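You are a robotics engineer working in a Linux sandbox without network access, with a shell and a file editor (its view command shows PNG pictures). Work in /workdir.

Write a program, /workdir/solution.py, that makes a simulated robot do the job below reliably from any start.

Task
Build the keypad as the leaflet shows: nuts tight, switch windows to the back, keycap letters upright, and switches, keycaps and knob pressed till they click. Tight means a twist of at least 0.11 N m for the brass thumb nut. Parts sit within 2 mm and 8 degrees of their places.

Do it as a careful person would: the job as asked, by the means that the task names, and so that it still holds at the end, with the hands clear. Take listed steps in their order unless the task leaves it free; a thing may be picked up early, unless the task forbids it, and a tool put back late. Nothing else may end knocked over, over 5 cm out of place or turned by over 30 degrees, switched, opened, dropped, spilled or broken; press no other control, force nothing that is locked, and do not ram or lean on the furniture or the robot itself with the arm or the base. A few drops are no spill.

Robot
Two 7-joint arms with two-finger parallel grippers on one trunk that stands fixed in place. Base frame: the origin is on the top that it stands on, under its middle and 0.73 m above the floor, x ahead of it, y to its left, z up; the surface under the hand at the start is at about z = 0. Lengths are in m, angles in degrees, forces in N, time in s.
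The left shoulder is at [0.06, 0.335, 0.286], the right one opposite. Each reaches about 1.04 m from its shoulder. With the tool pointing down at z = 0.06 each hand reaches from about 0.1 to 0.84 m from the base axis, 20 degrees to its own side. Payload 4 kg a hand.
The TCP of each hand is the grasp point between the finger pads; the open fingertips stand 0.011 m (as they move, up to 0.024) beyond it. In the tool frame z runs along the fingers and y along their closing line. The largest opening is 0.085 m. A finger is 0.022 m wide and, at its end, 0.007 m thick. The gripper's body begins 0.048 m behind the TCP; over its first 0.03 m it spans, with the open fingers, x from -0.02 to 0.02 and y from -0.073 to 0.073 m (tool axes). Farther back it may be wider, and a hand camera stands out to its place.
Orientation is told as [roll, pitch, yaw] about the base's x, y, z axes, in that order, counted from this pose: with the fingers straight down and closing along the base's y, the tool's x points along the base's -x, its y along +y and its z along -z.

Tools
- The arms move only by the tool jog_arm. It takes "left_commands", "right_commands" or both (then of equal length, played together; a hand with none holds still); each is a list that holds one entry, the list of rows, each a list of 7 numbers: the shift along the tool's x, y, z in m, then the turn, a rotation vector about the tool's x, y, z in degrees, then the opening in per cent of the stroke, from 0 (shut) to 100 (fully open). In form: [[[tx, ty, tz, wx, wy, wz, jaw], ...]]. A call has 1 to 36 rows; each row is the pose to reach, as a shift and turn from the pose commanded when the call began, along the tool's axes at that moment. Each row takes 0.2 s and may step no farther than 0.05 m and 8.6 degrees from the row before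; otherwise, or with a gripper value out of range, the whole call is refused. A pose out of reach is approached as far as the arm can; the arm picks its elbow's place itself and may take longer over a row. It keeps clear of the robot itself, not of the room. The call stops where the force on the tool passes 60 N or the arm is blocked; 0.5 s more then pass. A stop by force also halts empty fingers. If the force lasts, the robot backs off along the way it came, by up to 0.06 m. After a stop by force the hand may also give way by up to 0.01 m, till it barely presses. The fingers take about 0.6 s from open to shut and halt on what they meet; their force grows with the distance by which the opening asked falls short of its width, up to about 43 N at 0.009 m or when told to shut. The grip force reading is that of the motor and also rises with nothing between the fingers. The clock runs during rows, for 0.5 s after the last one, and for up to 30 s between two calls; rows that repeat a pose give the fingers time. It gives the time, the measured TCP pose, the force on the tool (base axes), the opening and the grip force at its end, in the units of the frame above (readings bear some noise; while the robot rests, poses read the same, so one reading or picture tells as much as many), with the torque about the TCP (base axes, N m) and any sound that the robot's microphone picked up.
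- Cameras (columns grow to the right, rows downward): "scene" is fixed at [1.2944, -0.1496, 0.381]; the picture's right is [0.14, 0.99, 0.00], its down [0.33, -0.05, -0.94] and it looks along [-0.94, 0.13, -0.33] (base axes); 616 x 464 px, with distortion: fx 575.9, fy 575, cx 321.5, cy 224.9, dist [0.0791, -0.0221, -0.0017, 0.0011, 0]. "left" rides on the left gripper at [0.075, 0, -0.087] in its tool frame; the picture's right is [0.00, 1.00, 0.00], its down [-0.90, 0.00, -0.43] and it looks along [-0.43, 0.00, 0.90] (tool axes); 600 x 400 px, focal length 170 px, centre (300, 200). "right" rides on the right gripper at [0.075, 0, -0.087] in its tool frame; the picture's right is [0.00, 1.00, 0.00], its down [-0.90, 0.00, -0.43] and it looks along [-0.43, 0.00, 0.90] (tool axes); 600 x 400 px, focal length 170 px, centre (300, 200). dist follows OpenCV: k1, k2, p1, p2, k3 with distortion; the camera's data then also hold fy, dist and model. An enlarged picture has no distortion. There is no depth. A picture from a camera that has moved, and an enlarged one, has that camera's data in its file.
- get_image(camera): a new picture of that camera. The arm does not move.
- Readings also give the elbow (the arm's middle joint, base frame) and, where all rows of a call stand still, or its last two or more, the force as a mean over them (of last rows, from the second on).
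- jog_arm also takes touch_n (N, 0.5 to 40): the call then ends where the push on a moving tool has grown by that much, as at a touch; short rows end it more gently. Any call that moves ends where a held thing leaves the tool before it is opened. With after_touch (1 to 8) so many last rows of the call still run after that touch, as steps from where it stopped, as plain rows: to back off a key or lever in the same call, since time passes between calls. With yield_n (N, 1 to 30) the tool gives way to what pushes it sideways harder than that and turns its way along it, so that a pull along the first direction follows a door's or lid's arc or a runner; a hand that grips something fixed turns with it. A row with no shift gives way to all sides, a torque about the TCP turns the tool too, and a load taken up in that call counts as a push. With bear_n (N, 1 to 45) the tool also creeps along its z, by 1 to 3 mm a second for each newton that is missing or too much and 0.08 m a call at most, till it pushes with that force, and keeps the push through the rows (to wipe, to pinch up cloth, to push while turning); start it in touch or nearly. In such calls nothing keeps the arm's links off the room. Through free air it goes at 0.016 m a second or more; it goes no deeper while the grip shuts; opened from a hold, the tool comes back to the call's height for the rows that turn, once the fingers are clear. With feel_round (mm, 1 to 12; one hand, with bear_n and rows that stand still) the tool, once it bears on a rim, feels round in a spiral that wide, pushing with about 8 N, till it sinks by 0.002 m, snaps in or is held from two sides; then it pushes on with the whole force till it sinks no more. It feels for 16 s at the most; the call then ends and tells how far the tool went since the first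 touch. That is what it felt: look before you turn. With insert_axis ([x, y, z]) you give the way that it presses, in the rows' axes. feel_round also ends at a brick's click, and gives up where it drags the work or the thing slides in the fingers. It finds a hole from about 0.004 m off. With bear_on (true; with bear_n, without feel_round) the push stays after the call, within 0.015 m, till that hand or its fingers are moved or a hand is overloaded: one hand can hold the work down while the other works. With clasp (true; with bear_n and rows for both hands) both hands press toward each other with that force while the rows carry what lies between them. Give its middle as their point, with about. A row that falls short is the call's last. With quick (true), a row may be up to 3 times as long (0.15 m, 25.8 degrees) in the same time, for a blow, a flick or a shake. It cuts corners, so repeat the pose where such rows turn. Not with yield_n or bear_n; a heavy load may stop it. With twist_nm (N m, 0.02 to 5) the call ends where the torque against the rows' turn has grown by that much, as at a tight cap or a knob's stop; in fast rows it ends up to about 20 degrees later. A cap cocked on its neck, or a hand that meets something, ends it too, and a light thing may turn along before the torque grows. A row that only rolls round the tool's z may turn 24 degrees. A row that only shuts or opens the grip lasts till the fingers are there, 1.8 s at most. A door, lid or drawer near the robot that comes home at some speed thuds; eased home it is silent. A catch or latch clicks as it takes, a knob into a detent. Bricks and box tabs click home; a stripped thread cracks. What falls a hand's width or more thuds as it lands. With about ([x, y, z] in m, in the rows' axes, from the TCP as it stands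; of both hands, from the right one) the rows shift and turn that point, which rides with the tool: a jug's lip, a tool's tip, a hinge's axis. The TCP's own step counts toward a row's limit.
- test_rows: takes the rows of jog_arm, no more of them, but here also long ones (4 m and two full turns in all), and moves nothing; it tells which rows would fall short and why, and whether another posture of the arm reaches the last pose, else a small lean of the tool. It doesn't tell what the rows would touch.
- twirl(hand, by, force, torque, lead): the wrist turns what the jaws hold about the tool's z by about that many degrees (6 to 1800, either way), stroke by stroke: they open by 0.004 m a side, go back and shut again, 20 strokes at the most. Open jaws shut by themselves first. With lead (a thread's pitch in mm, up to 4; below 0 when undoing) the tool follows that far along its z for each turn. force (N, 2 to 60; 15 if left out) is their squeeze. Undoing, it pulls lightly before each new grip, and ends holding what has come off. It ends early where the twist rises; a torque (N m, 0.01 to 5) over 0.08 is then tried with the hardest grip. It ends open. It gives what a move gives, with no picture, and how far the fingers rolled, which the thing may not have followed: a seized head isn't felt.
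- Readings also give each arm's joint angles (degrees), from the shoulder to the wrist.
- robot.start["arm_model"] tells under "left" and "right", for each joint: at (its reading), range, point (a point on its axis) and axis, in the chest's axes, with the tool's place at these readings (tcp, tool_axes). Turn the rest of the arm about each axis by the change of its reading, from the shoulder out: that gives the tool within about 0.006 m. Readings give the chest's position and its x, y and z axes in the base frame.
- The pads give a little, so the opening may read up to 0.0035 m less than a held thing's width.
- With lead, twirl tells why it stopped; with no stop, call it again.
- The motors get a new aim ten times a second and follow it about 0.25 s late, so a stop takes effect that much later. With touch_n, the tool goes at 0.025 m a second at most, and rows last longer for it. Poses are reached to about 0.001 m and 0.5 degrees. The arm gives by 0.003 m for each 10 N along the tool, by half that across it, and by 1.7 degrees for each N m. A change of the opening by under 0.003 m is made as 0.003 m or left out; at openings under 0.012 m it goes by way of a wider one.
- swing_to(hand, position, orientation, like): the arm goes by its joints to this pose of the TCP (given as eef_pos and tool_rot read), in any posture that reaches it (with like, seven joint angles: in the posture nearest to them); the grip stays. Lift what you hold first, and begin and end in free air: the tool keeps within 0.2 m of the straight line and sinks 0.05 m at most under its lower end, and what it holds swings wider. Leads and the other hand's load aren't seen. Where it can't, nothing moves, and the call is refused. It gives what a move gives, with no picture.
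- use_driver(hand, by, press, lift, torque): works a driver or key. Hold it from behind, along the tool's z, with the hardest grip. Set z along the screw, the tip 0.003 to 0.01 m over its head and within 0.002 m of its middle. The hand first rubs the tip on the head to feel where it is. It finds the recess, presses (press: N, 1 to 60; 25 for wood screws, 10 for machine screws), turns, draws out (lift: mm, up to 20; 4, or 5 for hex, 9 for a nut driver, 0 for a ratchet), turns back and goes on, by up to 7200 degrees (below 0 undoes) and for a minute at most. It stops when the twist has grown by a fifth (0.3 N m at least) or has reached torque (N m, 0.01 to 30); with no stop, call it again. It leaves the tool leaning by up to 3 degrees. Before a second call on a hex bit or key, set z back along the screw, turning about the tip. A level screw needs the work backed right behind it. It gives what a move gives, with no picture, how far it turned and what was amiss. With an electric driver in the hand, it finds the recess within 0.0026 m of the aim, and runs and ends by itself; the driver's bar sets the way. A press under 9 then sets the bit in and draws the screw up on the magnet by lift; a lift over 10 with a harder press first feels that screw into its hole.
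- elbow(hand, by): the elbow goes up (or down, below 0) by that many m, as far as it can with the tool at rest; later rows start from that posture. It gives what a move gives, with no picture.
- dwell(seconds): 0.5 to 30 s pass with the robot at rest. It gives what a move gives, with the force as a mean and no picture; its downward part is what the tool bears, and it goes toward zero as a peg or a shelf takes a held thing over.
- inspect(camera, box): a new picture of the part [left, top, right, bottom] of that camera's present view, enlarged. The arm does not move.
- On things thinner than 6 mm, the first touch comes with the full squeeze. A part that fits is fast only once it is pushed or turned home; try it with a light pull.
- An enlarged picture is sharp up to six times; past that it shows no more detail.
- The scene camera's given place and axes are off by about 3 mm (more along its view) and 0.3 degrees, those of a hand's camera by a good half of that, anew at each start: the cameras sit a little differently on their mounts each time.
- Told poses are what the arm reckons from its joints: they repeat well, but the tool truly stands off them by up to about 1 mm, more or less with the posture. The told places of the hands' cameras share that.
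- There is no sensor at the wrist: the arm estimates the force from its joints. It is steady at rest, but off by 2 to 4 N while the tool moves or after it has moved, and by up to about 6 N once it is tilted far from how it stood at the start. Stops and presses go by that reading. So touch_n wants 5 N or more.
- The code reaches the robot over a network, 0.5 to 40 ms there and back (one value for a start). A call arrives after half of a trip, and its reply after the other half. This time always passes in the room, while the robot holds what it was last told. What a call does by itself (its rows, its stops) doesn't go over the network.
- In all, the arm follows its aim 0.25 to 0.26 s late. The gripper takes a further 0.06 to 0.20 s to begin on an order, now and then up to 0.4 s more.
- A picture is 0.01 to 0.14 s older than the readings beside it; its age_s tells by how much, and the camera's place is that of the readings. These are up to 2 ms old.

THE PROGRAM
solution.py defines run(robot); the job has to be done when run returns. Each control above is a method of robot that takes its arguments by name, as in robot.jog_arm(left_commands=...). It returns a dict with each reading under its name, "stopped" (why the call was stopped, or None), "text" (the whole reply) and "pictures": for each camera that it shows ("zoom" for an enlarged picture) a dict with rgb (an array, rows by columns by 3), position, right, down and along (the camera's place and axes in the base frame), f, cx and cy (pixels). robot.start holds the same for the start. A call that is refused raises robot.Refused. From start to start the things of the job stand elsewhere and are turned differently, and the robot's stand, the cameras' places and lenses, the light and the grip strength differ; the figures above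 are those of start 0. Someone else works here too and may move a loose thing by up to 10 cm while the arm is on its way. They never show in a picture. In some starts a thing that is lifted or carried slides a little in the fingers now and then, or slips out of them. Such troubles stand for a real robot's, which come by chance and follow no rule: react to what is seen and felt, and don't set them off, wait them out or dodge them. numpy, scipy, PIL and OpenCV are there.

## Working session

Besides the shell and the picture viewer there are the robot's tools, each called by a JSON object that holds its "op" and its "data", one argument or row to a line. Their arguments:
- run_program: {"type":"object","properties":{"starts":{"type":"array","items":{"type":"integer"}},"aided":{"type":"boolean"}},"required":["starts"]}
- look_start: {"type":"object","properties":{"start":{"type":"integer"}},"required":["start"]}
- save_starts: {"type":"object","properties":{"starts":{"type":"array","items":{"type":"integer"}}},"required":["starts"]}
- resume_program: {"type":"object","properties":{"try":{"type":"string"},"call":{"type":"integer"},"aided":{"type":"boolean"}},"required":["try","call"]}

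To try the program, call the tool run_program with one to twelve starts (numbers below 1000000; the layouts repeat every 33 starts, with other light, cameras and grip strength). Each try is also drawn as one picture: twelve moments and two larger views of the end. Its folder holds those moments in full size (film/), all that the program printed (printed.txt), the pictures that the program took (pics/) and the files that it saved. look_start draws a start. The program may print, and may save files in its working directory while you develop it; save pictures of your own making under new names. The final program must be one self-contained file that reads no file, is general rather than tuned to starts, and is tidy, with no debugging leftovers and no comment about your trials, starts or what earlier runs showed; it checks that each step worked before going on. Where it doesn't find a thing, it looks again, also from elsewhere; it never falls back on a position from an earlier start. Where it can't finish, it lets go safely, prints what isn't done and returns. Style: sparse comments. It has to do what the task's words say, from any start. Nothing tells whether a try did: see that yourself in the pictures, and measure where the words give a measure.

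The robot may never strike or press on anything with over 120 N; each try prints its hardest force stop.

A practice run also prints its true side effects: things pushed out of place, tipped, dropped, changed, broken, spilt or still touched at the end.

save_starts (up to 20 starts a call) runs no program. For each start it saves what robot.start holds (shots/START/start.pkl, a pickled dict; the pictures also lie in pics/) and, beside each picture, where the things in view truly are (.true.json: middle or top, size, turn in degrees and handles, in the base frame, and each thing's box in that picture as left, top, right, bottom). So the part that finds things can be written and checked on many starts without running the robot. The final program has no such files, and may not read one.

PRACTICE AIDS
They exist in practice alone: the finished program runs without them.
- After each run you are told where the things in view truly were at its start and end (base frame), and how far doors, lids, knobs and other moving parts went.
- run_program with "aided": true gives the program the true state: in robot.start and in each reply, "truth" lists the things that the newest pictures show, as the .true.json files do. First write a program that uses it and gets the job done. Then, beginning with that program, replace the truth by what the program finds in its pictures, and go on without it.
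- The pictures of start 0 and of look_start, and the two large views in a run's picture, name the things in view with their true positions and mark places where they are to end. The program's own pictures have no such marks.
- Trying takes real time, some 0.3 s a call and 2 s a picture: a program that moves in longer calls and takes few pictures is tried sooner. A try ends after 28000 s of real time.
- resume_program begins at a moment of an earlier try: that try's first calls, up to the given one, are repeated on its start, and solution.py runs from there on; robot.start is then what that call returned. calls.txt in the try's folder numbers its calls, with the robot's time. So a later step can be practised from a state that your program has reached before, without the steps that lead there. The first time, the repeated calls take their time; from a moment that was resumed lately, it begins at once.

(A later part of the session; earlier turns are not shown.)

```bash
cd /workdir/dev; cat src/60_build.py
```

```text
# ---------------------------------------------------------------- the assembly

SEATED = 2.3 * MM
CLICK = ("snap", "click")
TRIES = 20


class Builder(Handler):
    def sight_keypad(self, arm, views, without=None):
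        """Measures anew where the keypad stands, as this arm reckons it; gives its shape."""
        shape, screens = Shape(0), []
        for part in self.parts:
            if part.done and part is not without:
                shape.join(part.detail, part.seat[:3, 3])
                if part.kind == "plate":
                    shape.above(BASE_TOP + 3)
            elif part.mounted:
                screens += [(part.shape, shift(z=z) @ part.at) for z in (0, part.proud)]
        shape.done()
        for view in views if arm.load else ():
            for box in placed(view.tool @ arm.hold, arm.load.bulk, MM):
                view.cover(hull(box))
        near = [shift(x * MM, y * MM) for x, y in ((0, 0), (0, 2), (0, -2), (2, 0), (-2, 0))]
        far = [nudged(np.eye(4), np.radians([0, 0, 0, 0, 0, -yaw]), np.array([*stud, 0]) * MM)
               for yaw in (2, 4, 6) for stud in STUDS] + [shift(x * MM, y * MM) for x in (4, -4) for y in (4, -4)]
        best = 0, None
        for k, start in enumerate(near + far):
            if best[0] < (0.85 if k < len(near) else 0.75):
                best = max(best, fit(shape, self.base.at, views, (3, 3, 0.01, 0.01, 0.01, 2), 2 * MM, screens=screens,
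                                     start=self.base.at @ start)[::-1], key=first)
        self.base.known = best[0] > 0.5
        if not self.base.known:
            raise Trouble("the keypad is not where it was")
        self.set_keypad(best[1])
        return shape

    def set_keypad(self, T):
        for part in self.parts:
            if part.mounted:
                part.at = None if T is None else T @ part.seat

    def find_keypad(self):
        top, T = [part for part in self.parts[:3] if part.mounted][-1], self.base.at
        self.set_keypad(None)
        top.at, top.known = T @ top.seat, False
        try:
            self.find(top)
            T, self.base.known = flat(*top.at[:2, 3], 0, heading(top.at)), True
        finally:
            self.set_keypad(T)

    def seat_views(self, arm, part):
        return [arm.look(apply(self.base.at, point), zoom) for point, zoom in ((part.seat[:3, 3], 5), (0.02 * Z, 3))]

    def height(self, arm, part):
        """How far a mounted part is seen to stand over its seat."""
        views = self.seat_views(arm, part)
        screens = [(self.sight_keypad(arm, views, part), self.base.at)]
        fits = [fit(part.detail, shift(z=z) @ part.at, views, (0.2, 1, 2, 0.5, 0.5, 2), 1.5 * MM, arm.tool[:3, :3], screens)
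                for z in np.linspace(0, part.proud, 3)]
        T, agreement = max(fits, key=itemgetter(1))
        if agreement < 0.4:
            raise part.missing(part.at)
        return (T - part.at)[2, 3]

    def line_up(self, arm, seat):
        """The tool pose that puts the held part on a seat, from fresh pictures of both."""
        views = self.seat_views(arm, arm.load) if arm.load.small else []
        for T in [] if views else [pose(side * self.base.at[:3, 1]) @ arm.aim for side in (0.055, -0.045)]:
            joints = arm.follow(arm.joints, T)
            if arm.leeway(joints).min() > 1 and clearance(arm.bulk(joints), self.obstacles()) > 0.006:
                arm.move(T)
            views += [arm.look(apply(self.base.at, np.array([*stud, 20]) * MM), 4) for stud in STUDS]
        self.sight_keypad(arm, views)
        arm.move(shift(z=0.025) @ self.base.at @ seat @ inv(arm.hold))
        self.check_hold(arm)
        return self.base.at @ seat @ inv(arm.hold)

    def lower(self, arm, goal):
        """Lets the held part down, rubbing it round if it rides on a rim. Gives the last reply, or None if it stays up."""
        part, top, rubbing = arm.load, 0.023, []
        for radius in (MM, 1.7 * MM, 2.4 * MM, 0):
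            reply = arm.jog(rubbing + [shift(z=z) @ goal for z in np.linspace(top, part.proud - 2.5 * MM, 12)], touch_n=15)
            height = (arm.tool - goal)[2, 3]
            if height < part.proud + MM:
                return reply
            above, top = (height - MM, height - 2 * MM) if part.small else (0.018, 0.011)
            rubbing = [shift(r * np.cos(6 * a), r * np.sin(6 * a), z) @ goal @ turn(Z, 500 * r * np.sin(4 * a))
                       for a, z in np.linspace((0, above), (np.pi, top), 24) for r in [radius * np.sin(a)]]
            arm.move(rubbing[0] if radius else UP @ goal, 0.008)
        return None

    def mount(self, arm):
        """Puts the held part on its seat, or aside if the grip won't do."""
        part = arm.load
        for _ in range(3):
            stance = self.seating(arm, part, inv(arm.hold), arm.width)
            if not stance:
                return self.put_aside(arm)
            self.approach(arm, UP @ stance.at @ stance.grip, stance.joints)
            goal = self.line_up(arm, inv(self.base.at) @ stance.at)
            if apart(arm.aim, goal)[1] > 7:
                arm.move(shift(z=0.02) @ arm.aim)
            elif reply := self.lower(arm, goal):
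                break
        else:
            raise Trouble(f"the {part.name} does not go in")
        clicked = bool(part.proud) and part.kind != "nut" and (heard(reply, *CLICK) or self.press(arm))
        # Some push is kept till the fingers are open, so that they don't pull the part back out.
        arm.move(shift(z=(arm.tool - goal)[2, 3] - 1.5 * MM) @ goal, 0.002)
        self.let_go(arm, self.base.at @ part.seat, MM if part.small else PLAY)
        part.mounted = True
        part.done = clicked or self.height(arm, part) < SEATED and not part.proud

    def press(self, arm):
        """Pushes down ever harder; tells whether something clicked."""
        for _ in range(9):
            if heard(arm.move(shift(z=-3.5 * MM) @ arm.aim, 0.002), *CLICK):
                return True
            if arm.read("contact_force")[2] > 46:
                break
        return False

    def poking(self, part, arms, points, leans):
        """How shut fingers can stand on a part at one of some points, or None."""
        tools = np.array([turn(Z, bearing) @ turn(Y, lean) @ turn(Z, yaw) @ DOWN @ shift(z=-fingertip(0))
                          for lean in leans for bearing in range(0, 360 if lean else 1, 45) for yaw in SQUARE])
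        tools[:, 2, 3] += 0.6 * MM - lowest(placed(tools, hand_bulk(2 * MM)))
        grips = np.concatenate([pose(point) @ tools for point in points])
        return self.cheapest(part, arms, part.at[None], grips, np.zeros(len(grips)), 10 * (1 + grips[:, 2, 2]), MM)

    def poke(self, stance, height):
        arm, tool = stance.arm, stance.at @ stance.grip
        arm.grip(0)
        self.approach(arm, UP @ tool, stance.joints)
        arm.move(shift(z=height) @ tool, 0.005, touch_n=15)

    def push_home(self, part):
        """Tells by touch whether a part is down on its seat; a push fit is pressed first."""
        self.free_hands()
        top = part.shape.solids[0][0][:, 2].max() if part.kind == "board" else 2 * part.shape.half[2]
        stance = self.poking(part, self.arms, [(0.04 * (not part.small), 0.012 * (not part.small), top)], [0])
        if not stance:
            raise Trouble(f"no hand can press the {part.name}")
        arm, tool = stance.arm, stance.at @ stance.grip
        self.poke(stance, -3 * MM)
        clicked = bool(part.proud) and part.kind != "nut" and self.press(arm)
        height = (arm.tool - tool)[2, 3] + 0.6 * MM
        arm.move(UP @ tool, 0.008)
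        return clicked or abs(height) < (SEATED if part.kind == "nut" else 1.5 * MM)

    def turning(self, nut, choices=1, margin=0.02):
        """A stance to turn the nut in, half a stroke, and a stance in which the other hand bars the keypad's way."""
        yaws, width, end = np.arange(0, 360, 15), nut.widths[0], np.sign(nut.seat[0, 3])
        options, obstacles = [], self.obstacles(nut)
        grips = np.array([shift(z=0.006 + fingertip(width)) @ turn(Z, yaw) @ DOWN for yaw in yaws])
        tools, hand = np.array([nut.at @ grips, UP @ nut.at @ grips]), hand_bulk(width + 2 * PLAY, width)
        free = [clearance(placed(T, hand), obstacles) > 2 * MM for T in tools.swapaxes(0, 1)]
        room = np.min(np.where(free, 90, np.minimum(np.abs(wrap(yaws[:, None] - yaws)), 90)), 1) - 15
        for arm, most in itertools.product(self.arms, (75, 45)):
            cost, joints = arm.reach(*tools)
            half = np.minimum(np.minimum(room, most), arm.leeway(joints)[:, 6] - 25)
            cost += np.where(half < 45, np.inf, -half / 10 - 2 * end * grips[:, 0, 0]) + self.staleness(tools[0], 0.01)
            options += [((rank, cost[k]), Stance(cost[k], arm, nut.at, grips[k], width, PLAY, joints[k]), half[k])
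                        for rank, k in enumerate(np.argsort(cost)[:2 * choices:2]) if cost[k] < np.inf]
        beside = [end * np.array([-x, y, 0]) * MM + 4 * MM * Z for x in (72, 40) for y in (41, 47)]
        for _, stance, half in sorted(options, key=first):
            swept = stance.arm.bulk(stance.joints + np.outer(np.linspace(-half, half, 7), np.eye(7)[6]), hand)
            if clearance(stance.arm.bulk(stance.joints, []), obstacles) < 0.01:
                continue
            self.fixtures["hand"] = joined(placed(np.array([np.eye(4), UP]), swept, margin))
            barring = self.poking(self.base, [self.other(stance.arm)], beside, (15, 30, 45))
            del self.fixtures["hand"]
            if barring:
                return stance, half, barring
        return None

    def screw(self, nut):
        """Runs a nut down and tightens it; tells whether it is tight and on the plate."""
        plan = self.turning(nut, 3) or self.turning(nut, 8, 0.012)
        if not plan:
            raise Trouble(f"no hand can turn the {nut.name}")
        (_, arm, _, grip, width, play, joints), half, barring = plan
        self.poke(barring, 4 * MM)
        barring.arm.busy = True
        arm.grip(width + 2 * play)
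        self.approach(arm, UP @ nut.at @ grip, joints)
        to_go = 360 * (min(self.height(arm, nut), nut.proud) / PITCH - 0.25)
        arm.roll(-half)
        arm.move(nut.at @ grip @ turn(Z, -half), 0.005, touch_n=15)
        tight = False
        while not tight and to_go > -1500:
            before = nut.at
            if to_go > 0:
                arm.spin(2 * half, width - 5 * MM)
            else:
                tight = arm.tighten(2 * half)
            to_go -= half * (4 if to_go > 0 else 2)
            self.sight_keypad(arm, self.seat_views(arm, nut))
            if apart(before, nut.at)[1] > 2:
                to_go = min(to_go, 0)
            arm.move(nut.at @ grip @ turn(Z, -half))
        arm.move(UP @ arm.aim)
        return tight and (self.height(arm, nut) < SEATED or self.push_home(nut))

    def workable(self, T):
        """Whether the hands could do every step with the base at this pose."""
        kept = [part.at for part in self.parts], self.fixtures
        self.fixtures = {name: placed(np.eye(4), boxes, 5 * MM * (name not in ("block", "rest")))
                         for name, boxes in self.fixtures.items()}
        self.base.at, fine = T, True
        for part in self.parts[1:]:
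            fine = fine and any(self.seating(arm, part, part.grips[k], part.widths[k])
                                for k in np.flatnonzero(part.straight & (part.costs < 2.5)) for arm in self.arms)
            part.at = T @ part.seat
            if fine and part.kind == "nut":
                plan = self.turning(part)
                fine = plan and max(stance.joints[0] for stance in plan[::2]) < 115
        for part, at in zip(self.parts, kept[0]):
            part.at = at
        self.fixtures = kept[1]
        return bool(fine)

    def advance(self, part):
        """Takes the next step with a part."""
        self.free_hands()
        if "block" not in self.fixtures:
            self.survey()
        if self.base.mounted and not self.base.known:
            self.find_keypad()
        if part.mounted and part.kind == "nut":
            part.done = self.screw(part)
        elif part.mounted:
            part.mounted = part.done = self.push_home(part)
            if not part.done:
                self.forget(part)
        elif part is self.base:
            self.find(part)
            part.mounted = part.done = part.tries > TRIES / 2 or self.workable(part.at)
            if not part.done:
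                self.put_aside(self.pick(part), self.workable)
        else:
            self.find(part)
            self.mount(self.pick(part))

    def free_hands(self):
        """Draws the hands back from the work and from each other, and lays down what they hold."""
        for arm in sorted(self.arms, key=lambda arm: arm.busy):
            if arm.busy or clearance(arm.bulk(arm.joints), self.obstacles()) < 0.008:
                if not arm.load and arm.opening > arm.asked + 2 * MM:
                    arm.grip(arm.opening + PLAY)
                arm.move(UP @ arm.aim if arm.load or arm.busy else arm.aim @ BACK, 0.008)
            arm.busy, other = False, self.other(arm)
            if other.busy:
                self.park(arm, placed(UP @ UP, other.bulk(other.joints)))
        for arm in self.arms:
            if arm.load:
                self.put_aside(arm)

    def next_part(self):
        """The first part that still needs work. A push fit beside which a pop was heard does so anew."""
        pressed = [part for part in self.parts[:4:-1] if part.mounted]
        for arm in self.arms:
            if arm.popped_at is not None and pressed:
                min(pressed, key=lambda part: norm((part.at[:3, 3] - arm.popped_at)[:2]).round(4)).done = False
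            arm.popped_at = None
        waiting = [part for part in self.parts if not part.done and not (part.mounted and part.tries >= TRIES)]
        return waiting[0] if waiting and waiting[0].tries < TRIES else None

    def attempt(self, step, *arguments):
        try:
            step(*arguments)
        except (Trouble, self.robot.Refused, ValueError, cv2.error) as trouble:
            print(trouble)

    def withdraw(self, arm):
        if arm.load:
            arm.move(shift(z=-arm.aim[2, 3]) @ arm.aim, 0.005, touch_n=10)
            self.let_go(arm, arm.tool @ arm.hold, PLAY)
        self.park(arm, bulk(3000, 3000, (0, 100)))

    def build(self):
        while part := self.next_part():
            part.tries += 1
            if part.tries == 1:
                self.tried = []
            self.attempt(self.advance, part)

    def finish(self):
        self.attempt(self.free_hands)
        for arm in sorted(self.arms, key=lambda arm: not arm.load):
            self.attempt(self.withdraw, arm)
        undone = [part.name for part in self.parts if not part.done]
        print(f"Not done: {', '.join(undone)}." if undone else "The keypad is built.")


def run(robot):
    builder = Builder(robot)
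    try:
        builder.build()
    finally:
        builder.finish()
```

```bash
cd /workdir/dev; cat src/30_arm.py src/40_bench.py
```

```text
# ---------------------------------------------------------------- the arms

STROKE = 0.085
GIVE = 0.6 * MM
TIGHT = 0.2
UPPER_ARM, FOREARM, WRIST = 0.4208, 0.3143, 0.3095
POST_REACH = 0.104
CAMERA = shift(0.0757, 0, -0.087) @ turn(Y, -25.5) @ turn(Z, 90)


def about(axis, radians):
    """Batched rotations about coordinate axis 1 (y) or 2 (z)."""
    K = np.cross(np.eye(3), np.eye(3)[axis])
    radians = np.asarray(radians)[..., None, None]
    return np.eye(3) + np.sin(radians) * K + (1 - np.cos(radians)) * K @ K


def hand_bulk(opening, closed=None):
    """The hand's boxes in the tool frame, over the fingers' way from one opening to another."""
    closed = opening if closed is None else closed
    tip, near, far = fingertip(closed) / MM, closed / 2 / MM, opening / 2 / MM
    fingers = [bulk(x, (side * near, side * (far + out)), (tip - high, tip - low))
               for x, out, low, high in ((8.5, 7, 0, 3), (11, 7, 2.5, 38), (7.5, 13.5, 6.5, 40), (20, 30, 40, 75))
               for side in (1, -1)]
    return joined(fingers, [bulk(20, 73, (-95, -48), 3), bulk((66, 98), 13, (-116, -82), 4),
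                            bulk((-54, 66), 15, (-119, -81), 3), bulk((38, 82), 45, (-170, -133), 5),
                            bulk(0, 0, (-310, -125), 52)])


def heard(reply, *sounds):
    return any(sound in str(reply.get("heard")) for sound in sounds)


class Arm:
    def __init__(self, robot, name, readings):
        self.robot, self.name, self.readings = robot, name, readings
        self.side = 1 if name == "left" else -1
        model = robot.start["arm_model"][name]
        chest = pose(readings["chest position"], np.transpose(readings["chest axes"]))
        points, axes = apply(chest, model["point"]), unit(np.array(model["axis"]) @ chest[:3, :3].T)
        self.first, self.limits = np.array(model["at"]), np.array(model["range"])
        self.first_tool = chest @ pose(model["tcp"], Rotation.from_matrix(np.transpose(model["tool_axes"])).as_matrix())
        self.lines = np.stack([np.c_[points, np.ones(7)], np.c_[axes, np.zeros(7)]], 2)
        self.twists = np.zeros((7, 4, 4))
        self.twists[:, :3, :3] = np.cross(np.eye(3), axes[:, None])
        self.twists[:, :3, 3] = np.cross(points, axes)
        self.shoulder = np.r_[points[0, :2], points[1, 2]]
        self.column = rod(self.shoulder * [1, 1, -0.2], self.shoulder, 56)
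        self.links = rod(0.62 * points[1] + 0.38 * points[3], points[3], 62), rod(points[3], points[5], 58)
        self.mount, self.mounts, self.white = np.eye(4), [], np.ones(3)
        self.aim, self.asked, self.busy, self.settled = self.tool, STROKE, False, True
        self.load = self.hold = self.width = self.popped_at = None

    @property
    def tool(self):
        R = Rotation.from_euler("xyz", self.read("tool_rot"), degrees=True).as_matrix()
        return pose(self.read("eef_pos"), R) @ DOWN

    @property
    def joints(self):
        return self.read("joint angles")

    @property
    def opening(self):
        return float(self.read("gripper_width"))

    def read(self, what):
        return np.array(self.readings[f"{self.name}_{what}"], float)

    def frames(self, joints):
        """How each link has moved since the start; the last entry is the tool's pose."""
        a = np.radians(joints - self.first)[..., None, None]
        steps = np.eye(4) + np.sin(a) * self.twists + (1 - np.cos(a)) * (self.twists @ self.twists)
        frames = list(itertools.accumulate(np.moveaxis(steps, -3, 0), np.matmul))
        return np.array(frames + [frames[-1] @ self.first_tool])

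    def follow(self, joints, T):
        """The joints after the least motion that brings the tool to a pose nearby."""
        for _ in range(30):
            frames = self.frames(joints)
            error = np.r_[T[:3, 3] - frames[7, :3, 3], rotvec(T @ inv(frames[7]))]
            if norm(error) < 1e-4:
                return joints
            points, axes = np.moveaxis((frames[:7] @ self.lines)[:, :3], 2, 0)
            J = np.c_[np.cross(axes, frames[7, :3, 3] - points), axes].T
            step = np.degrees(J.T @ np.linalg.solve(J @ J.T + 1e-5 * np.eye(6), error))
            joints = joints + step * min(1, 8 / np.abs(step).max())
        return np.full(7, np.nan)

    def leeway(self, joints):
        return np.nan_to_num(np.minimum(joints - self.limits[:, 0], self.limits[:, 1] - joints), nan=-99)

    def postures(self, T):
        """Rough joint angles for tool poses, for each swivel of the elbow and bend of the wrist that clears the post."""
        swivel = np.radians([0, 20, -20, 40, -40] * 2)
        bend = np.repeat([1, -1], 5)
        T = T[..., None, :, :]
        span = T[..., :3, 3] - WRIST * T[..., :3, 2] - self.shoulder
        with np.errstate(invalid="ignore"):
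            q4 = np.arccos((norm(span) ** 2 - UPPER_ARM ** 2 - FOREARM ** 2) / (2 * UPPER_ARM * FOREARM))
        upper = (about(2, np.arctan2(span[..., 1], span[..., 0])) @ about(1, np.arccos(unit(span)[..., 2]))
                 @ about(2, swivel) @ about(1, -np.arctan2(FOREARM * np.sin(q4), UPPER_ARM + FOREARM * np.cos(q4))))
        wrist = np.swapaxes(upper @ about(1, q4), -1, -2) @ T[..., :3, :3] @ about(2, np.pi)

        def angles(R, sign):
            return (np.arctan2(sign * R[..., 1, 2], sign * R[..., 0, 2]), sign * np.arccos(np.clip(R[..., 2, 2], -1, 1)),
                    np.arctan2(sign * R[..., 2, 1], -sign * R[..., 2, 0]))

        joints = np.stack(np.broadcast_arrays(*angles(upper, -np.sign(upper[..., 2, 0])), q4, *angles(wrist, bend)), -1)
        elbow, end = (self.shoulder + UPPER_ARM * upper[..., 2])[..., :2], (self.shoulder + span)[..., :2]
        along = np.clip(np.sum(end * (end - elbow), -1) / norm(end - elbow) ** 2, 0, 1)
        joints[norm(end + along[..., None] * (elbow - end)) < POST_REACH] = np.nan
        return np.degrees(joints) * [-self.side, 1, self.side, 1, self.side, 1, self.side]

    def reach(self, *poses):
        """The cost of passing through some poses in one posture (inf: it can't), and the joints at the first."""
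        joints = np.array([self.postures(T) for T in poses])
        leeway = self.leeway(joints)
        cost = (np.sum(np.maximum(1 - leeway / [90, 25, 40, 22, 40, 25, 50], 0) ** 2, -1) * 4
                + (joints[..., 2] / 50) ** 2 + (joints[..., 4] / 100) ** 2).max(0)
        cost[(leeway.min((0, -1)) < 4) | ~(np.ptp(joints, axis=0)[..., :6].max(-1) < 50)] = np.inf
        cost[~(np.ptp(joints[..., 6], axis=0) < 150)] = np.inf
        best = cost.argmin(-1)
        return cost.min(-1), np.take_along_axis(joints[0], best[..., None, None], -2)[..., 0, :]

    def bulk(self, joints, hand=None):
        frames = self.frames(joints)
        if hand is None:
            hand = joined(hand_bulk(self.opening), placed(self.hold, self.load.bulk) if self.load else [])
        return joined(placed(frames[2], self.links[0]), placed(frames[4], self.links[1]), placed(frames[7], hand))

    def call(self, control, **arguments):
        reply = getattr(self.robot, control)(**arguments)
        self.readings.update(reply)
        self.settled = False
        if heard(reply, "pop"):
            self.popped_at = apply(self.tool, fingertip(self.opening) * Z)
        if self.load and (self.opening < 0.4 * self.width or "left the tool" in reply["text"]):
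            lost, self.load, self.aim = self.load, None, self.tool
            raise lost.missing(self.tool @ self.hold)
        return reply

    def jog(self, poses, openings=None, **options):
        """Rows count from the pose last commanded, so that pose is kept in aim."""
        rows = [[*step[:3, 3], *np.degrees(rotvec(step)), 100 * opening / STROKE]
                for step, opening in zip(inv(self.aim) @ poses, openings or itertools.repeat(self.asked))]
        reply = self.call("jog_arm", **{f"{self.name}_commands": [np.round(rows, 6).tolist()]}, **options)
        way, self.aim = unit((poses[-1] - self.aim)[:3, 3]), poses[-1]
        if reply["stopped"]:
            self.aim = pose(way * (way @ (self.tool - self.aim)[:3, 3])) @ self.aim
        off, turned = apart(self.aim, self.tool)
        if off > 2.5 * MM + GIVE * norm(self.read("contact_force")) or turned > 3:
            self.aim = self.tool
        return reply

    def move(self, T, pace=0.02, **options):
        """A straight move; pace is the length of a row."""
        way = inv(self.aim) @ T
        rows = int(np.clip(np.ceil(max(norm(way[:3, 3]) / pace, np.degrees(norm(rotvec(way))) / 6)), 1, 36))
        return self.jog([self.aim @ pose(way[:3, 3] * u, rot(rotvec(way) * u)) for u in np.arange(1, rows + 1) / rows],
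                        **options)

    def rolled(self, degrees):
        return [self.aim @ turn(Z, a) for a in np.linspace(0, degrees, int(abs(degrees) / 23) + 2)]

    def roll(self, degrees):
        return self.jog(self.rolled(degrees)[1:])

    def spin(self, degrees, opening):
        """Two quick strokes that turn what stands between the fingers."""
        way = self.rolled(degrees)
        return self.jog((way + way[::-1]) * 2, ([opening] * len(way) + [self.asked] * len(way)) * 2)

    def tighten(self, degrees):
        """One stroke with feeling; tells whether the twist rose to TIGHT."""
        start = self.aim
        reply = self.call("twirl", hand=self.name, by=float(degrees), lead=PITCH / MM, torque=TIGHT)
        self.aim = self.tool
        self.roll(heading(inv(self.aim) @ start))
        return "torque asked" in reply["text"]

    def grip(self, opening):
        self.asked = min(opening, STROKE)
        return self.jog([self.aim] * 2)

    def swing(self, joints, T=None):
        T = self.frames(joints)[7] if T is None else T
        angles = Rotation.from_matrix((T @ DOWN)[:3, :3]).as_euler("xyz", degrees=True)
        try:
            reply = self.call("swing_to", hand=self.name, position=T[:3, 3].tolist(), orientation=angles.tolist(),
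                              like=joints.tolist())
            self.aim = self.tool if reply["stopped"] else T
        except self.robot.Refused:
            way = self.frames(np.linspace(self.joints, joints, int(np.abs(joints - self.joints).max() / 20) + 2))[7]
            for waypoint in [*way[1:-1], T]:
                reply = self.move(waypoint)
                if reply["stopped"]:
                    break
        if reply["stopped"] or apart(self.tool, T)[0] > 0.01:
            raise Trouble(f"the {self.name} arm did not get through")

    def picture(self, zoom=1, centre=(300, 200)):
        if not self.settled:
            self.jog([self.aim])
            self.settled = True
        half = np.array([300, 200]) / zoom
        centre = np.clip(np.round(centre), half, (600, 400) - half)
        reply = self.robot.inspect(camera=self.name, box=np.r_[centre - half, centre + half].tolist())
        return View(reply["pictures"]["zoom"], self.mount, self.white, self.tool, self.opening)

    def look(self, point, zoom=6):
        seen = apply(inv(self.tool @ CAMERA), point)
        return self.picture(zoom, (300, 200) + 170 * seen[:2] / max(seen[2], MM))

    def balance(self, point):
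        """Takes the table around a point for a middle grey."""
        self.white = self.white * np.median(self.look(point, 3.5).rgb, axis=(0, 1)) / 128

    def calibrate(self):
        """Finds the camera's seat from where it sees the open finger pads."""
        view = self.look(apply(self.tool, -5 * MM * Z), 3)
        view.free[:], view.place = 1, view.told
        pads, agreement = fit(pads_shape(STROKE + 0.1 * MM), self.tool, [view], (4, 4, 4, 0.2, 0.2, 0.2), 6 * MM)
        self.mounts.append((agreement, inv(view.told) @ self.tool @ inv(pads) @ view.told))
        best = max(agreement for agreement, _ in self.mounts)
        good = np.array([mount for agreement, mount in self.mounts if agreement > best - 0.1])
        self.mount = pose(np.median(good[:, :3, 3], 0), Rotation.from_matrix(good[:, :3, :3]).mean().as_matrix())
# ---------------------------------------------------------------- getting about

BACK, UP = shift(z=-0.05), shift(z=0.045)
TABLE = bulk(3000, 3000, (-200, 0))
POST = joined([bulk(20, 20, (-40, 15), 32), bulk(0, 0, (0, 70), 45), bulk((-95, 76), 26, (85, 107), 6),
               bulk(0, 0, (0, 1500), 32)])


class Bench:
    """The arms, what is known to stand around them, and the ways in between."""

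    def __init__(self, robot):
        self.robot = robot
        readings = dict(robot.start)
        self.arms = [Arm(robot, name, readings) for name in HANDS]
        self.parts = kit()
        self.base = self.parts[0]
        self.fixtures = {"robot": joined(POST, *[arm.column for arm in self.arms])}
        self.area = np.array([(-0.1, -0.72), (1.05, 0.72)])
        self.spots, self.tried = [], []

    def other(self, arm):
        return self.arms[arm is self.arms[0]]

    def obstacles(self, without=None):
        parts = [placed(part.at, part.bulk) for part in self.parts if part.at is not None and part is not without]
        spots = [placed(pose(spot.point), bulk(6, 6, 6, 7)) for spot in self.spots if spot.strength > 0.4]
        return joined(TABLE, *self.fixtures.values(), *parts, *spots)

    def route(self, arm, goal, obstacles):
        """Joint waypoints to the goal and the room that they sweep, or None."""
        def raised(joints, height):
            T = arm.frames(joints)[7]
            lift, outward = max(height - T[2, 3], 0), (T[:3, 3] - arm.shoulder) * [1, 1, 0]
            return arm.follow(joints, pose(lift * (Z - unit(outward) * (norm(outward) - 0.4))) @ T)

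        def sweep(i, j):
            path = np.linspace(nodes[i], nodes[j], int(lengths[i, j] / 4))
            tcp = arm.frames(path)[7, :, :3, 3]
            if (norm(tcp - np.linspace(tcp[0], tcp[-1], len(tcp))).max() > 0.17
                    or tcp[:, 2].min() < tcp[[0, -1], 2].min() - 0.035):
                return None
            swept = arm.bulk(path)
            return swept if clearance(swept, obstacles) > (first_gap if i == 0 else 0.008) - 0.002 else None

        start = arm.joints
        first_gap = clearance(arm.bulk(start), obstacles, 0.008)
        nodes = [raised(joints, height) for height in (0.1, 0.17, 0.26, 0.36) for joints in (start, (start + goal) / 2, goal)]
        nodes += [arm.follow(joints, pose(0.07 * way + 0.03 * Z) @ arm.frames(joints)[7])
                  for way in (X, -X, Y, -Y) for joints in (start, goal)]
        nodes += [joints + (-out, -lift, 0, fold, 0, 0, 0) for joints in np.linspace(start, goal, 5)
                  for out, lift, fold in ((20, 8, 0), (50, 20, 0), (0, 15, 0), (0, 40, 0), (0, 45, 25))]
        nodes += [np.array([bearing, 8, 0, 98, 0, 74, joints[6]]) for bearing in (0, 30) for joints in (start, goal)]
        nodes = np.array([start, goal] + [joints for joints in nodes if arm.leeway(joints).min() > 3])
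        lengths = np.abs(nodes[:, None] - nodes).max(2) + norm(nodes[:, None, :4] - nodes[:, :4]) / 2 + 20
        checked = {}
        while True:
            before = dijkstra(lengths, indices=0, return_predecessors=True)[1]
            if before[1] < 0:
                return None
            chain = [1]
            while chain[0]:
                chain.insert(0, before[chain[0]])
            legs = list(zip(chain, chain[1:]))
            for leg in legs:
                if leg not in checked:
                    checked[leg] = sweep(*leg)
                if checked[leg] is None:
                    lengths[leg] = np.inf
                    break
            else:
                return nodes[chain[1:]], joined(*[checked[leg] for leg in legs])

    def park(self, arm, room):
        """Takes an arm up and out of the given room."""
        other = self.other(arm)
        obstacles = joined(self.obstacles(), other.bulk(other.joints))
        options = []
        for (lean, elbow, wrist), bearing in itertools.product(
                ((8, 98, 74), (0, 85, 60), (-20, 100, 50), (28, 45, 102)), (-25, 0, -60, -90, 12, 25)):
            joints = np.array([bearing, lean, 0, elbow, 0, wrist, np.clip(arm.joints[6], -90, 90)])
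            gap = clearance(arm.bulk(joints), room, 0.1)
            if gap > 0 and clearance(arm.bulk(joints), obstacles, 0.012) >= 0.012:
                options.append((np.abs(joints - arm.joints).max() / 4000 - gap, joints))
        for _, joints in sorted(options, key=first):
            way = self.route(arm, joints, obstacles)
            if way:
                return self.drive(arm, way[0])
        raise Trouble(f"the {arm.name} arm can't make way")

    def drive(self, arm, waypoints, T=None):
        for k, joints in enumerate(waypoints, 1):
            arm.swing(joints, T if k == len(waypoints) else None)

    def travel(self, arm, T, joints):
        """Brings the tool to a pose in free air, in about the given posture."""
        goal = arm.follow(joints, T)
        other = self.other(arm)
        obstacles = joined(self.obstacles(), placed(np.eye(4), other.bulk(other.joints), 5 * MM) if other.busy else [])
        way = arm.leeway(goal).min() > 1 and self.route(arm, goal, obstacles)
        if not way:
            self.tried += [T, T @ inv(BACK), inv(UP) @ T] * 3
            raise Trouble(f"the {arm.name} arm has no free way")
        room = joined(way[1], placed(shift(z=-0.06), arm.bulk(goal)))
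        if not other.busy and clearance(other.bulk(other.joints), room, 0.04) < 0.04:
            try:
                self.park(other, room)
            except Trouble:
                self.park(arm, other.bulk(other.joints))
                raise
        self.drive(arm, way[0], T)

    def staleness(self, tools, reach):
        """A cost for tool poses like those that have been tried in vain."""
        return sum(np.exp(-(norm(tools[..., :3, 3] - T[:3, 3]) / reach) ** 2
                          - 3 * np.sum((tools - T)[..., :3, :3] ** 2, (-1, -2))) for T in self.tried)

    def vantage(self, point, distance):
        """Takes a hand to where its camera faces a point, if it can from a new side; gives that arm."""
        options = []
        for arm in self.arms:
            across = unit(np.cross(point - arm.shoulder, Z))
            for lean, farther in itertools.product((0, 20, 40, 55, -20), (0, 0.06, 0.14)):
                T = np.array([pose(point) @ turn(across, lean) @ turn(Z, yaw) @ DOWN @ shift(z=0.1 - distance - farther)
                              for yaw in range(0, 360, 30)])
                cost, joints = arm.reach(T)
                cost += np.abs(joints - arm.joints).max(1) / 60 + abs(lean) / 12 + farther * 35 + 6 * self.staleness(T, 0.04)
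                options += [(c, arm, t, q) for c, t, q in zip(cost, T, joints) if c < np.inf]
        obstacles = self.obstacles()
        for _, arm, T, joints in sorted(options, key=first):
            if clearance(arm.bulk(joints), obstacles, 0.02) >= 0.02:
                self.tried.append(T)
                self.travel(arm, T, joints)
                return arm
        raise Trouble("no hand can look there")
```

```bash
cd /workdir/dev; cat src/45_survey.py
```

```text
# ---------------------------------------------------------------- finding things

STATIONS = [((34, 0, 0, 95, 0, 85, 146), (45, 45)), ((22.5, 18, 0, 75, 0, 87, 67.5), (90,))]
LEVEL = (5, 5, 0.1, 0.03, 0.03, 5)


class Finder(Bench):
    def survey(self):
        """Looks the table over from high up."""
        arms, views = sorted(self.arms, key=lambda arm: arm.side * arm.tool[1, 3]), []
        fresh = "leaflet" not in self.fixtures
        for arm in arms if fresh else ():
            arm.move(shift(z=0.36 - arm.aim[2, 3]) @ arm.aim, 0.03)
        for joints, rolls in STATIONS:
            for arm in arms:
                self.travel(arm, arm.frames(np.array(joints))[7], np.array(joints))
                arm.grip(STROKE)
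            for arm, roll in itertools.product(arms, (0, *rolls)):
                if roll:
                    arm.roll(-arm.side * roll)
                if not arm.mounts:
                    arm.balance((0.25, 0, 0))
                if fresh:
                    arm.calibrate()
                views += [arm.picture(2, (column, 105)) for column in (150, 450)]
        if fresh:
            self.find_room(views)
        self.read_chart(views, self.area)

    def find_room(self, views):
        leaflet, score = Chart(views, 0.006, self.area).leaflet(self.fixtures["robot"])
        if score < 1.4 - 0.2 * self.base.tries:
            raise Trouble("the leaflet is not to be seen")
        wall = turn(Z, 90 * round(heading(leaflet) / 90))
        wall = wall @ shift(y=max(wall[:3, 1] @ leaflet[:3, 3] + WALL, self.arms[0].shoulder[1] + 0.09))
        self.fixtures.update(leaflet=placed(leaflet, LEAFLET, 3 * MM), wall=placed(wall, bulk(3000, (0, 500), (0, 2000))))
        before = np.sort(apply(wall, [(-9, -9, 0), (9, 0, 0)])[:, :2], 0)
        self.area = Chart(views, 0, np.clip(self.area, *before)).table(self.tall())

    def tall(self):
        return joined(placed(np.eye(4), self.fixtures["robot"], -2 * MM), self.fixtures["leaflet"])

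    def read_chart(self, views, area):
        """Places the large things that are not yet known, and lists anew the small ones in the area."""
        chart, tall = Chart(views, 0.013, area), self.tall()
        grey = chart.layer(lambda view: view.grey, tall)
        shade = grey / (cv2.medianBlur(np.uint8(np.nan_to_num(np.clip(grey, 0, 255), nan=128)), 121) + 1.0)
        dark = ramp(shade, 1, 0.35) * (chart.layer(lambda view: view.saturation) < 0.3)
        if "block" not in self.fixtures:
            found = [(score * agreement, placed(T, BLOCK)) for guess, score in chart.oblongs(dark, block_shape(), 0.3)
                     for T, agreement in [fit(block_shape(), guess, views, LEVEL, 8 * MM)]]
            self.fixtures["block"] = max(found, key=first)[1] if found else joined([])
            bars = [(1 / 3, *(np.c_[box[:2, 3] - box[3, :2], box[:2, 3] + box[3, :2]] / MM)) for box in REST]
            rest, score = chart.match(chart.layer(lambda view: view.likeness("wood"), tall), bars)
            self.fixtures["rest"] = placed(rest, REST if score > 0.35 else [])
        dark[covered(chart.points, self.fixtures["block"], 4 * MM)] = 0
        layers = dark, chart.layer(lambda view: view.likeness("green"), tall), ramp(shade, 1.05, 1.25)
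        for part, layer, least in zip(self.parts, layers, (0.22, 0.4, 0.4)):
            if part.at is None:
                found = [(score * agreement / 2 ** sum(norm(T[:2, 3] - point[:2]) < 0.04 for point in part.not_at), T)
                         for guess, score in chart.oblongs(layer, part.shape, least)
                         for agreement, T in [self.catch(part, self.put_down(part, guess), views)]]
                part.at, part.known = max(found, key=first)[1] if found else None, False
        self.spots = [spot for spot in self.spots if not np.all((spot.point[:2] > area[0]) & (spot.point[:2] < area[1]))]
        low = Chart(views, 0.008, area)
        for paint in (*KEYS, "metal"):
            alike = {"red": ["dark"], "yellow": ["dark", "brass"], "metal": PAINTS}.get(paint, []) + [paint]
            hidden = [placed(part.at, part.bulk) for part in self.parts if part.at is not None and part.paint in alike]
            hidden = joined(tall, placed(np.eye(4), joined(self.fixtures["rest"] if "dark" in alike else [], *hidden), 3 * MM))
            self.spots += (chart if paint == "metal" else low).spots(paint, hidden)

    def slabs(self, part):
        """The things that the part may be lying on."""
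        large = [p for p in self.parts[:3] if p.at is not None and p is not part and (part.small or p.mounted)]
        return joined(self.fixtures["block"], self.fixtures["rest"], *[placed(p.at, p.bulk[0]) for p in large])

    def levels(self, part, T, reach):
        middle = apply(T, part.shape.middle)
        levels = [0] + [box[2, 3] + box[3, 2] for box in self.slabs(part) if covered(middle, [box], reach)]
        if self.base.at is not None and norm((apply(self.base.at, part.seat[:3, 3]) - middle)[:2]) < 6 * MM:
            levels += [part.seat[2, 3] + part.proud] * self.parts[2].mounted
        return levels

    def put_down(self, part, T):
        return shift(z=max(self.levels(part, T, 0.045 * (part.kind == "plate"))) - part.foot(T)) @ T

    def refine(self, part, T, views):
        """Fits a loose part freely, then as lying squarely if that suits the pictures about as well."""
        screens = [(p.shape, p.at) for p in self.parts if p is not part and p.at is not None and (p.known or p.mounted)
                   and norm(p.middle - T[:3, 3]) < p.shape.half[0] + part.shape.half[0] + 0.012]
        if part is self.base:
            return fit(part.detail, T, views, LEVEL, screens=screens)
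        free, agreement = fit(part.shape, T, views, (6, 6, 8, 15, 15, 10), screens=screens)
        sunk = part.foot(free) < -MM
        for seed, most in ((free, 12 + 10 * sunk if part.small else 2.5), (T, 0.5 * part.known)):
            tip = min((swing(seed[:3, :3] @ rest[2, :3], Z) for rest in part.rests), key=norm)
            square = nudged(seed, np.r_[0, 0, 0, tip], part.shape.middle)
            drop = min((level - part.foot(square) for level in self.levels(part, seed, part.shape.half[0])), key=abs)
            if np.degrees(norm(tip)) < most and -6 * MM < drop < 16 * MM:
                sight = unit((views[-1].place - seed)[:3, 3])
                square, as_square = fit(part.shape, pose(drop * sight / sight[2]) @ square, views, LEVEL,
                                        MM if seed is free else 3 * MM, screens=screens)
                if as_square > agreement - (0.3 if sunk else 0.15):
                    return square, as_square
        return free, agreement

    def catch(self, part, T, views):
        """Fits a large part from a rough guess."""
        spread = LEVEL if part is self.base else (9, 9, 9, 15, 6, 6)
        return self.refine(part, fit(part.shape, T, views, spread, 14 * MM, T[:3, :3])[0], views)[::-1]

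    def locate(self, part, views):
        """Where a large part lies and which way round, or None if the pictures leave that in doubt."""
        found, steps = [], np.linspace(-15, 15, 21) * MM
        moves = np.array([flat(x, y, 0, yaw) for x in steps for y in steps for yaw in range(-6, 7)])
        for guess in (part.at, part.at @ turn(Z, 180)):
            fits = [max((self.catch(part, guess @ shift(x), views) for x in (0, -0.01, 0.01)), key=first)]
            poses = fits[0][1] @ moves
            fits += [self.refine(part, T, views)[::-1] for T in poses[np.argsort(contrast(part.shape, poses, views))[-12:]]]
            found.append(max(((agreement * contrast(part.shape, T[None], views)[0], agreement, T) for agreement, T in fits),
                             key=first))
        (second, *_), (best, agreement, T) = sorted(found, key=first)
        return T if agreement > 0.55 and best > 1.2 * second else None

    def identify(self, candidates, point, view):
        """Which of the small parts lies near the point, and how; None if none does."""
        def rated(part, T):
            T, agreement = self.refine(part, T, [view])
            area, share = patches[part].rate(part.shape, T)
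            return area * agreement, min(agreement, share), part, T

        patches, found = {part: Patch(view, point, part.paint) for part in candidates}, []
        for upright in (True, False):
            for part in candidates:
                level = max(self.levels(part, pose(point), 0))
                leaning = [part.lying(tilt, side) for tilt in (40, 70) for side in part.sides]
                guesses = [flat(*point[:2], level, yaw) @ rest for rest in (part.rests[:1] if upright else leaning + part.rests[1:])
                           for yaw in range(0, 1 if len(part.twins) > 1 and abs(rest[2, 2]) > 0.99 else 360, 18)]
                found += [rated(part, T) for T in patches[part].likeliest(part.shape, guesses, 2 if upright else 8)]
            *_, part, T = max(found, key=first)
            turned = [read_letter(part, T, view)] if part.kind == "keycap" else [T @ turn(Z, side) for side in part.sides]
            if len(part.twins) > 1:
                turned.insert(0, nudged(T, np.r_[0, 0, 0, np.pi * T[:3, 0]], part.shape.middle))
            _, quality, part, T = max((rated(part, T) for T in turned), key=first)
            if quality > (0.7 if upright else 0.56):
                return part, T
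        return None

    def views(self, arm, part, T):
        if part.small:
            return [arm.look(apply(T, part.shape.middle))]
        return [arm.look(apply(T, part.shape.middle + x * X), 3.5) for x in (-0.07, 0, 0.07)]

    def find(self, part):
        """Looks for a loose part until it has been seen from close by."""
        if part.known or self.search(part):
            return
        (x0, y0), (x1, y1) = self.area
        last = [] if part.missed_at is None else [part.missed_at]
        grid = [np.array([x, y, 0]) for y in np.linspace(y0 + 0.15, y1 - 0.15, 4) for x in np.arange(0.18, x1 - 0.1, 0.3)]
        for place in last + [None] + last + grid:
            with suppress(Trouble):
                self.survey() if place is None else self.rummage(part, place)
            if self.search(part):
                return
        part.tries += 4
        raise Trouble(f"the {part.name} is not to be found")

    def rummage(self, part, place):
        """Looks round a place. Where the part went missing, its paint counts even if it may be another thing's."""
        views = [self.vantage(place, 0.3).look(place, 1.8)]
        area = np.clip([place[:2] - 0.17, place[:2] + 0.17], *self.area)
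        self.read_chart(views, area)
        if part.small and place is part.missed_at:
            keypad, seat = placed(self.base.at, self.base.bulk[0]), apply(self.base.at @ part.seat, part.shape.middle)
            points = [spot.point for level in (0.008, 0.03) for spot in Chart(views, level, area).spots(part.hue, self.tall())
                      if covered(spot.point, keypad) == (level > 0.01)]
            for point in points + [seat] * bool(norm(seat - place) < 0.04):
                if all(norm((spot.point - point)[:2]) > 0.008 for spot in self.spots if spot.paint == part.hue):
                    self.spots.append(Spot(point, part.hue, 0.3 - norm(point - place)))

    def search(self, part):
        if part.small:
            for spot in sorted(self.spots, key=lambda spot: -spot.strength):
                if spot.paint == part.hue and spot in self.spots and not part.known:
                    self.study(spot)
        elif part.at is not None:
            T = None
            with suppress(Trouble):
                T = self.locate(part, self.views(self.vantage(part.middle, 0.24), part, part.at)[::2])
            part.not_at = part.not_at + [part.middle] if T is None else []
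            part.missed_at, part.at, part.known = part.middle, T, T is not None
        return part.known

    def study(self, spot):
        """Finds out from close by what a spot is."""
        paints = [spot.paint] + ["brass"] * (spot.paint == "yellow")
        loose = sorted((part for part in self.parts[3:] if part.paint in paints and not part.mounted), key=lambda p: p.known)
        try:
            view = self.vantage(spot.point, 0.19).look(spot.point)
        finally:
            self.spots.remove(spot)
        found = loose and self.identify(list({part.kind: part for part in loose[::-1]}.values()), spot.point, view)
        if found and not self.inside_keypad(*found):
            part, part.at = found
            part.known = True
            self.spots = [spot for spot in self.spots if norm((spot.point - part.middle)[:2]) > 0.012]

    def inside_keypad(self, part, T):
        mounted = [placed(p.at, p.bulk) for p in self.parts if p.mounted and (p.small or p is self.base)]
        return clearance(placed(pose(apply(T, part.shape.middle)), bulk(0, 0, 0)), joined(mounted[0][0], *mounted[1:])) < MM

    def forget(self, part):
        """Has a loose part looked at anew before it is handled."""
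        part.missed_at, part.known = part.middle, False
        if part.small:
            self.spots.append(Spot(part.middle, part.hue, 9))
            part.at = None

    def review(self, arm, part):
        """Checks that a loose part still lies where it was seen. If it was found there anew, a poor view doesn't count."""
        views = self.views(arm, part, part.at)
        for box in self.slabs(part) if part.small else ():
            ends = apply(inv(box), [part.middle, views[0].place[:3, 3]])
            if not np.any((ends.min(0) > box[3, :3]) | (ends.max(0) < -box[3, :3])):
                views[0].cover(hull(box))
        T, quality = self.refine(part, part.at, views)
        if part.small:
            quality = min(quality, Patch(views[0], part.middle, part.paint).rate(part.shape, T)[1])
        if quality > 0.55:
            part.at = T
        elif part.missed_at is None or norm((part.middle - part.missed_at)[:2]) > 2 * MM:
            raise part.missing(part.at)
```

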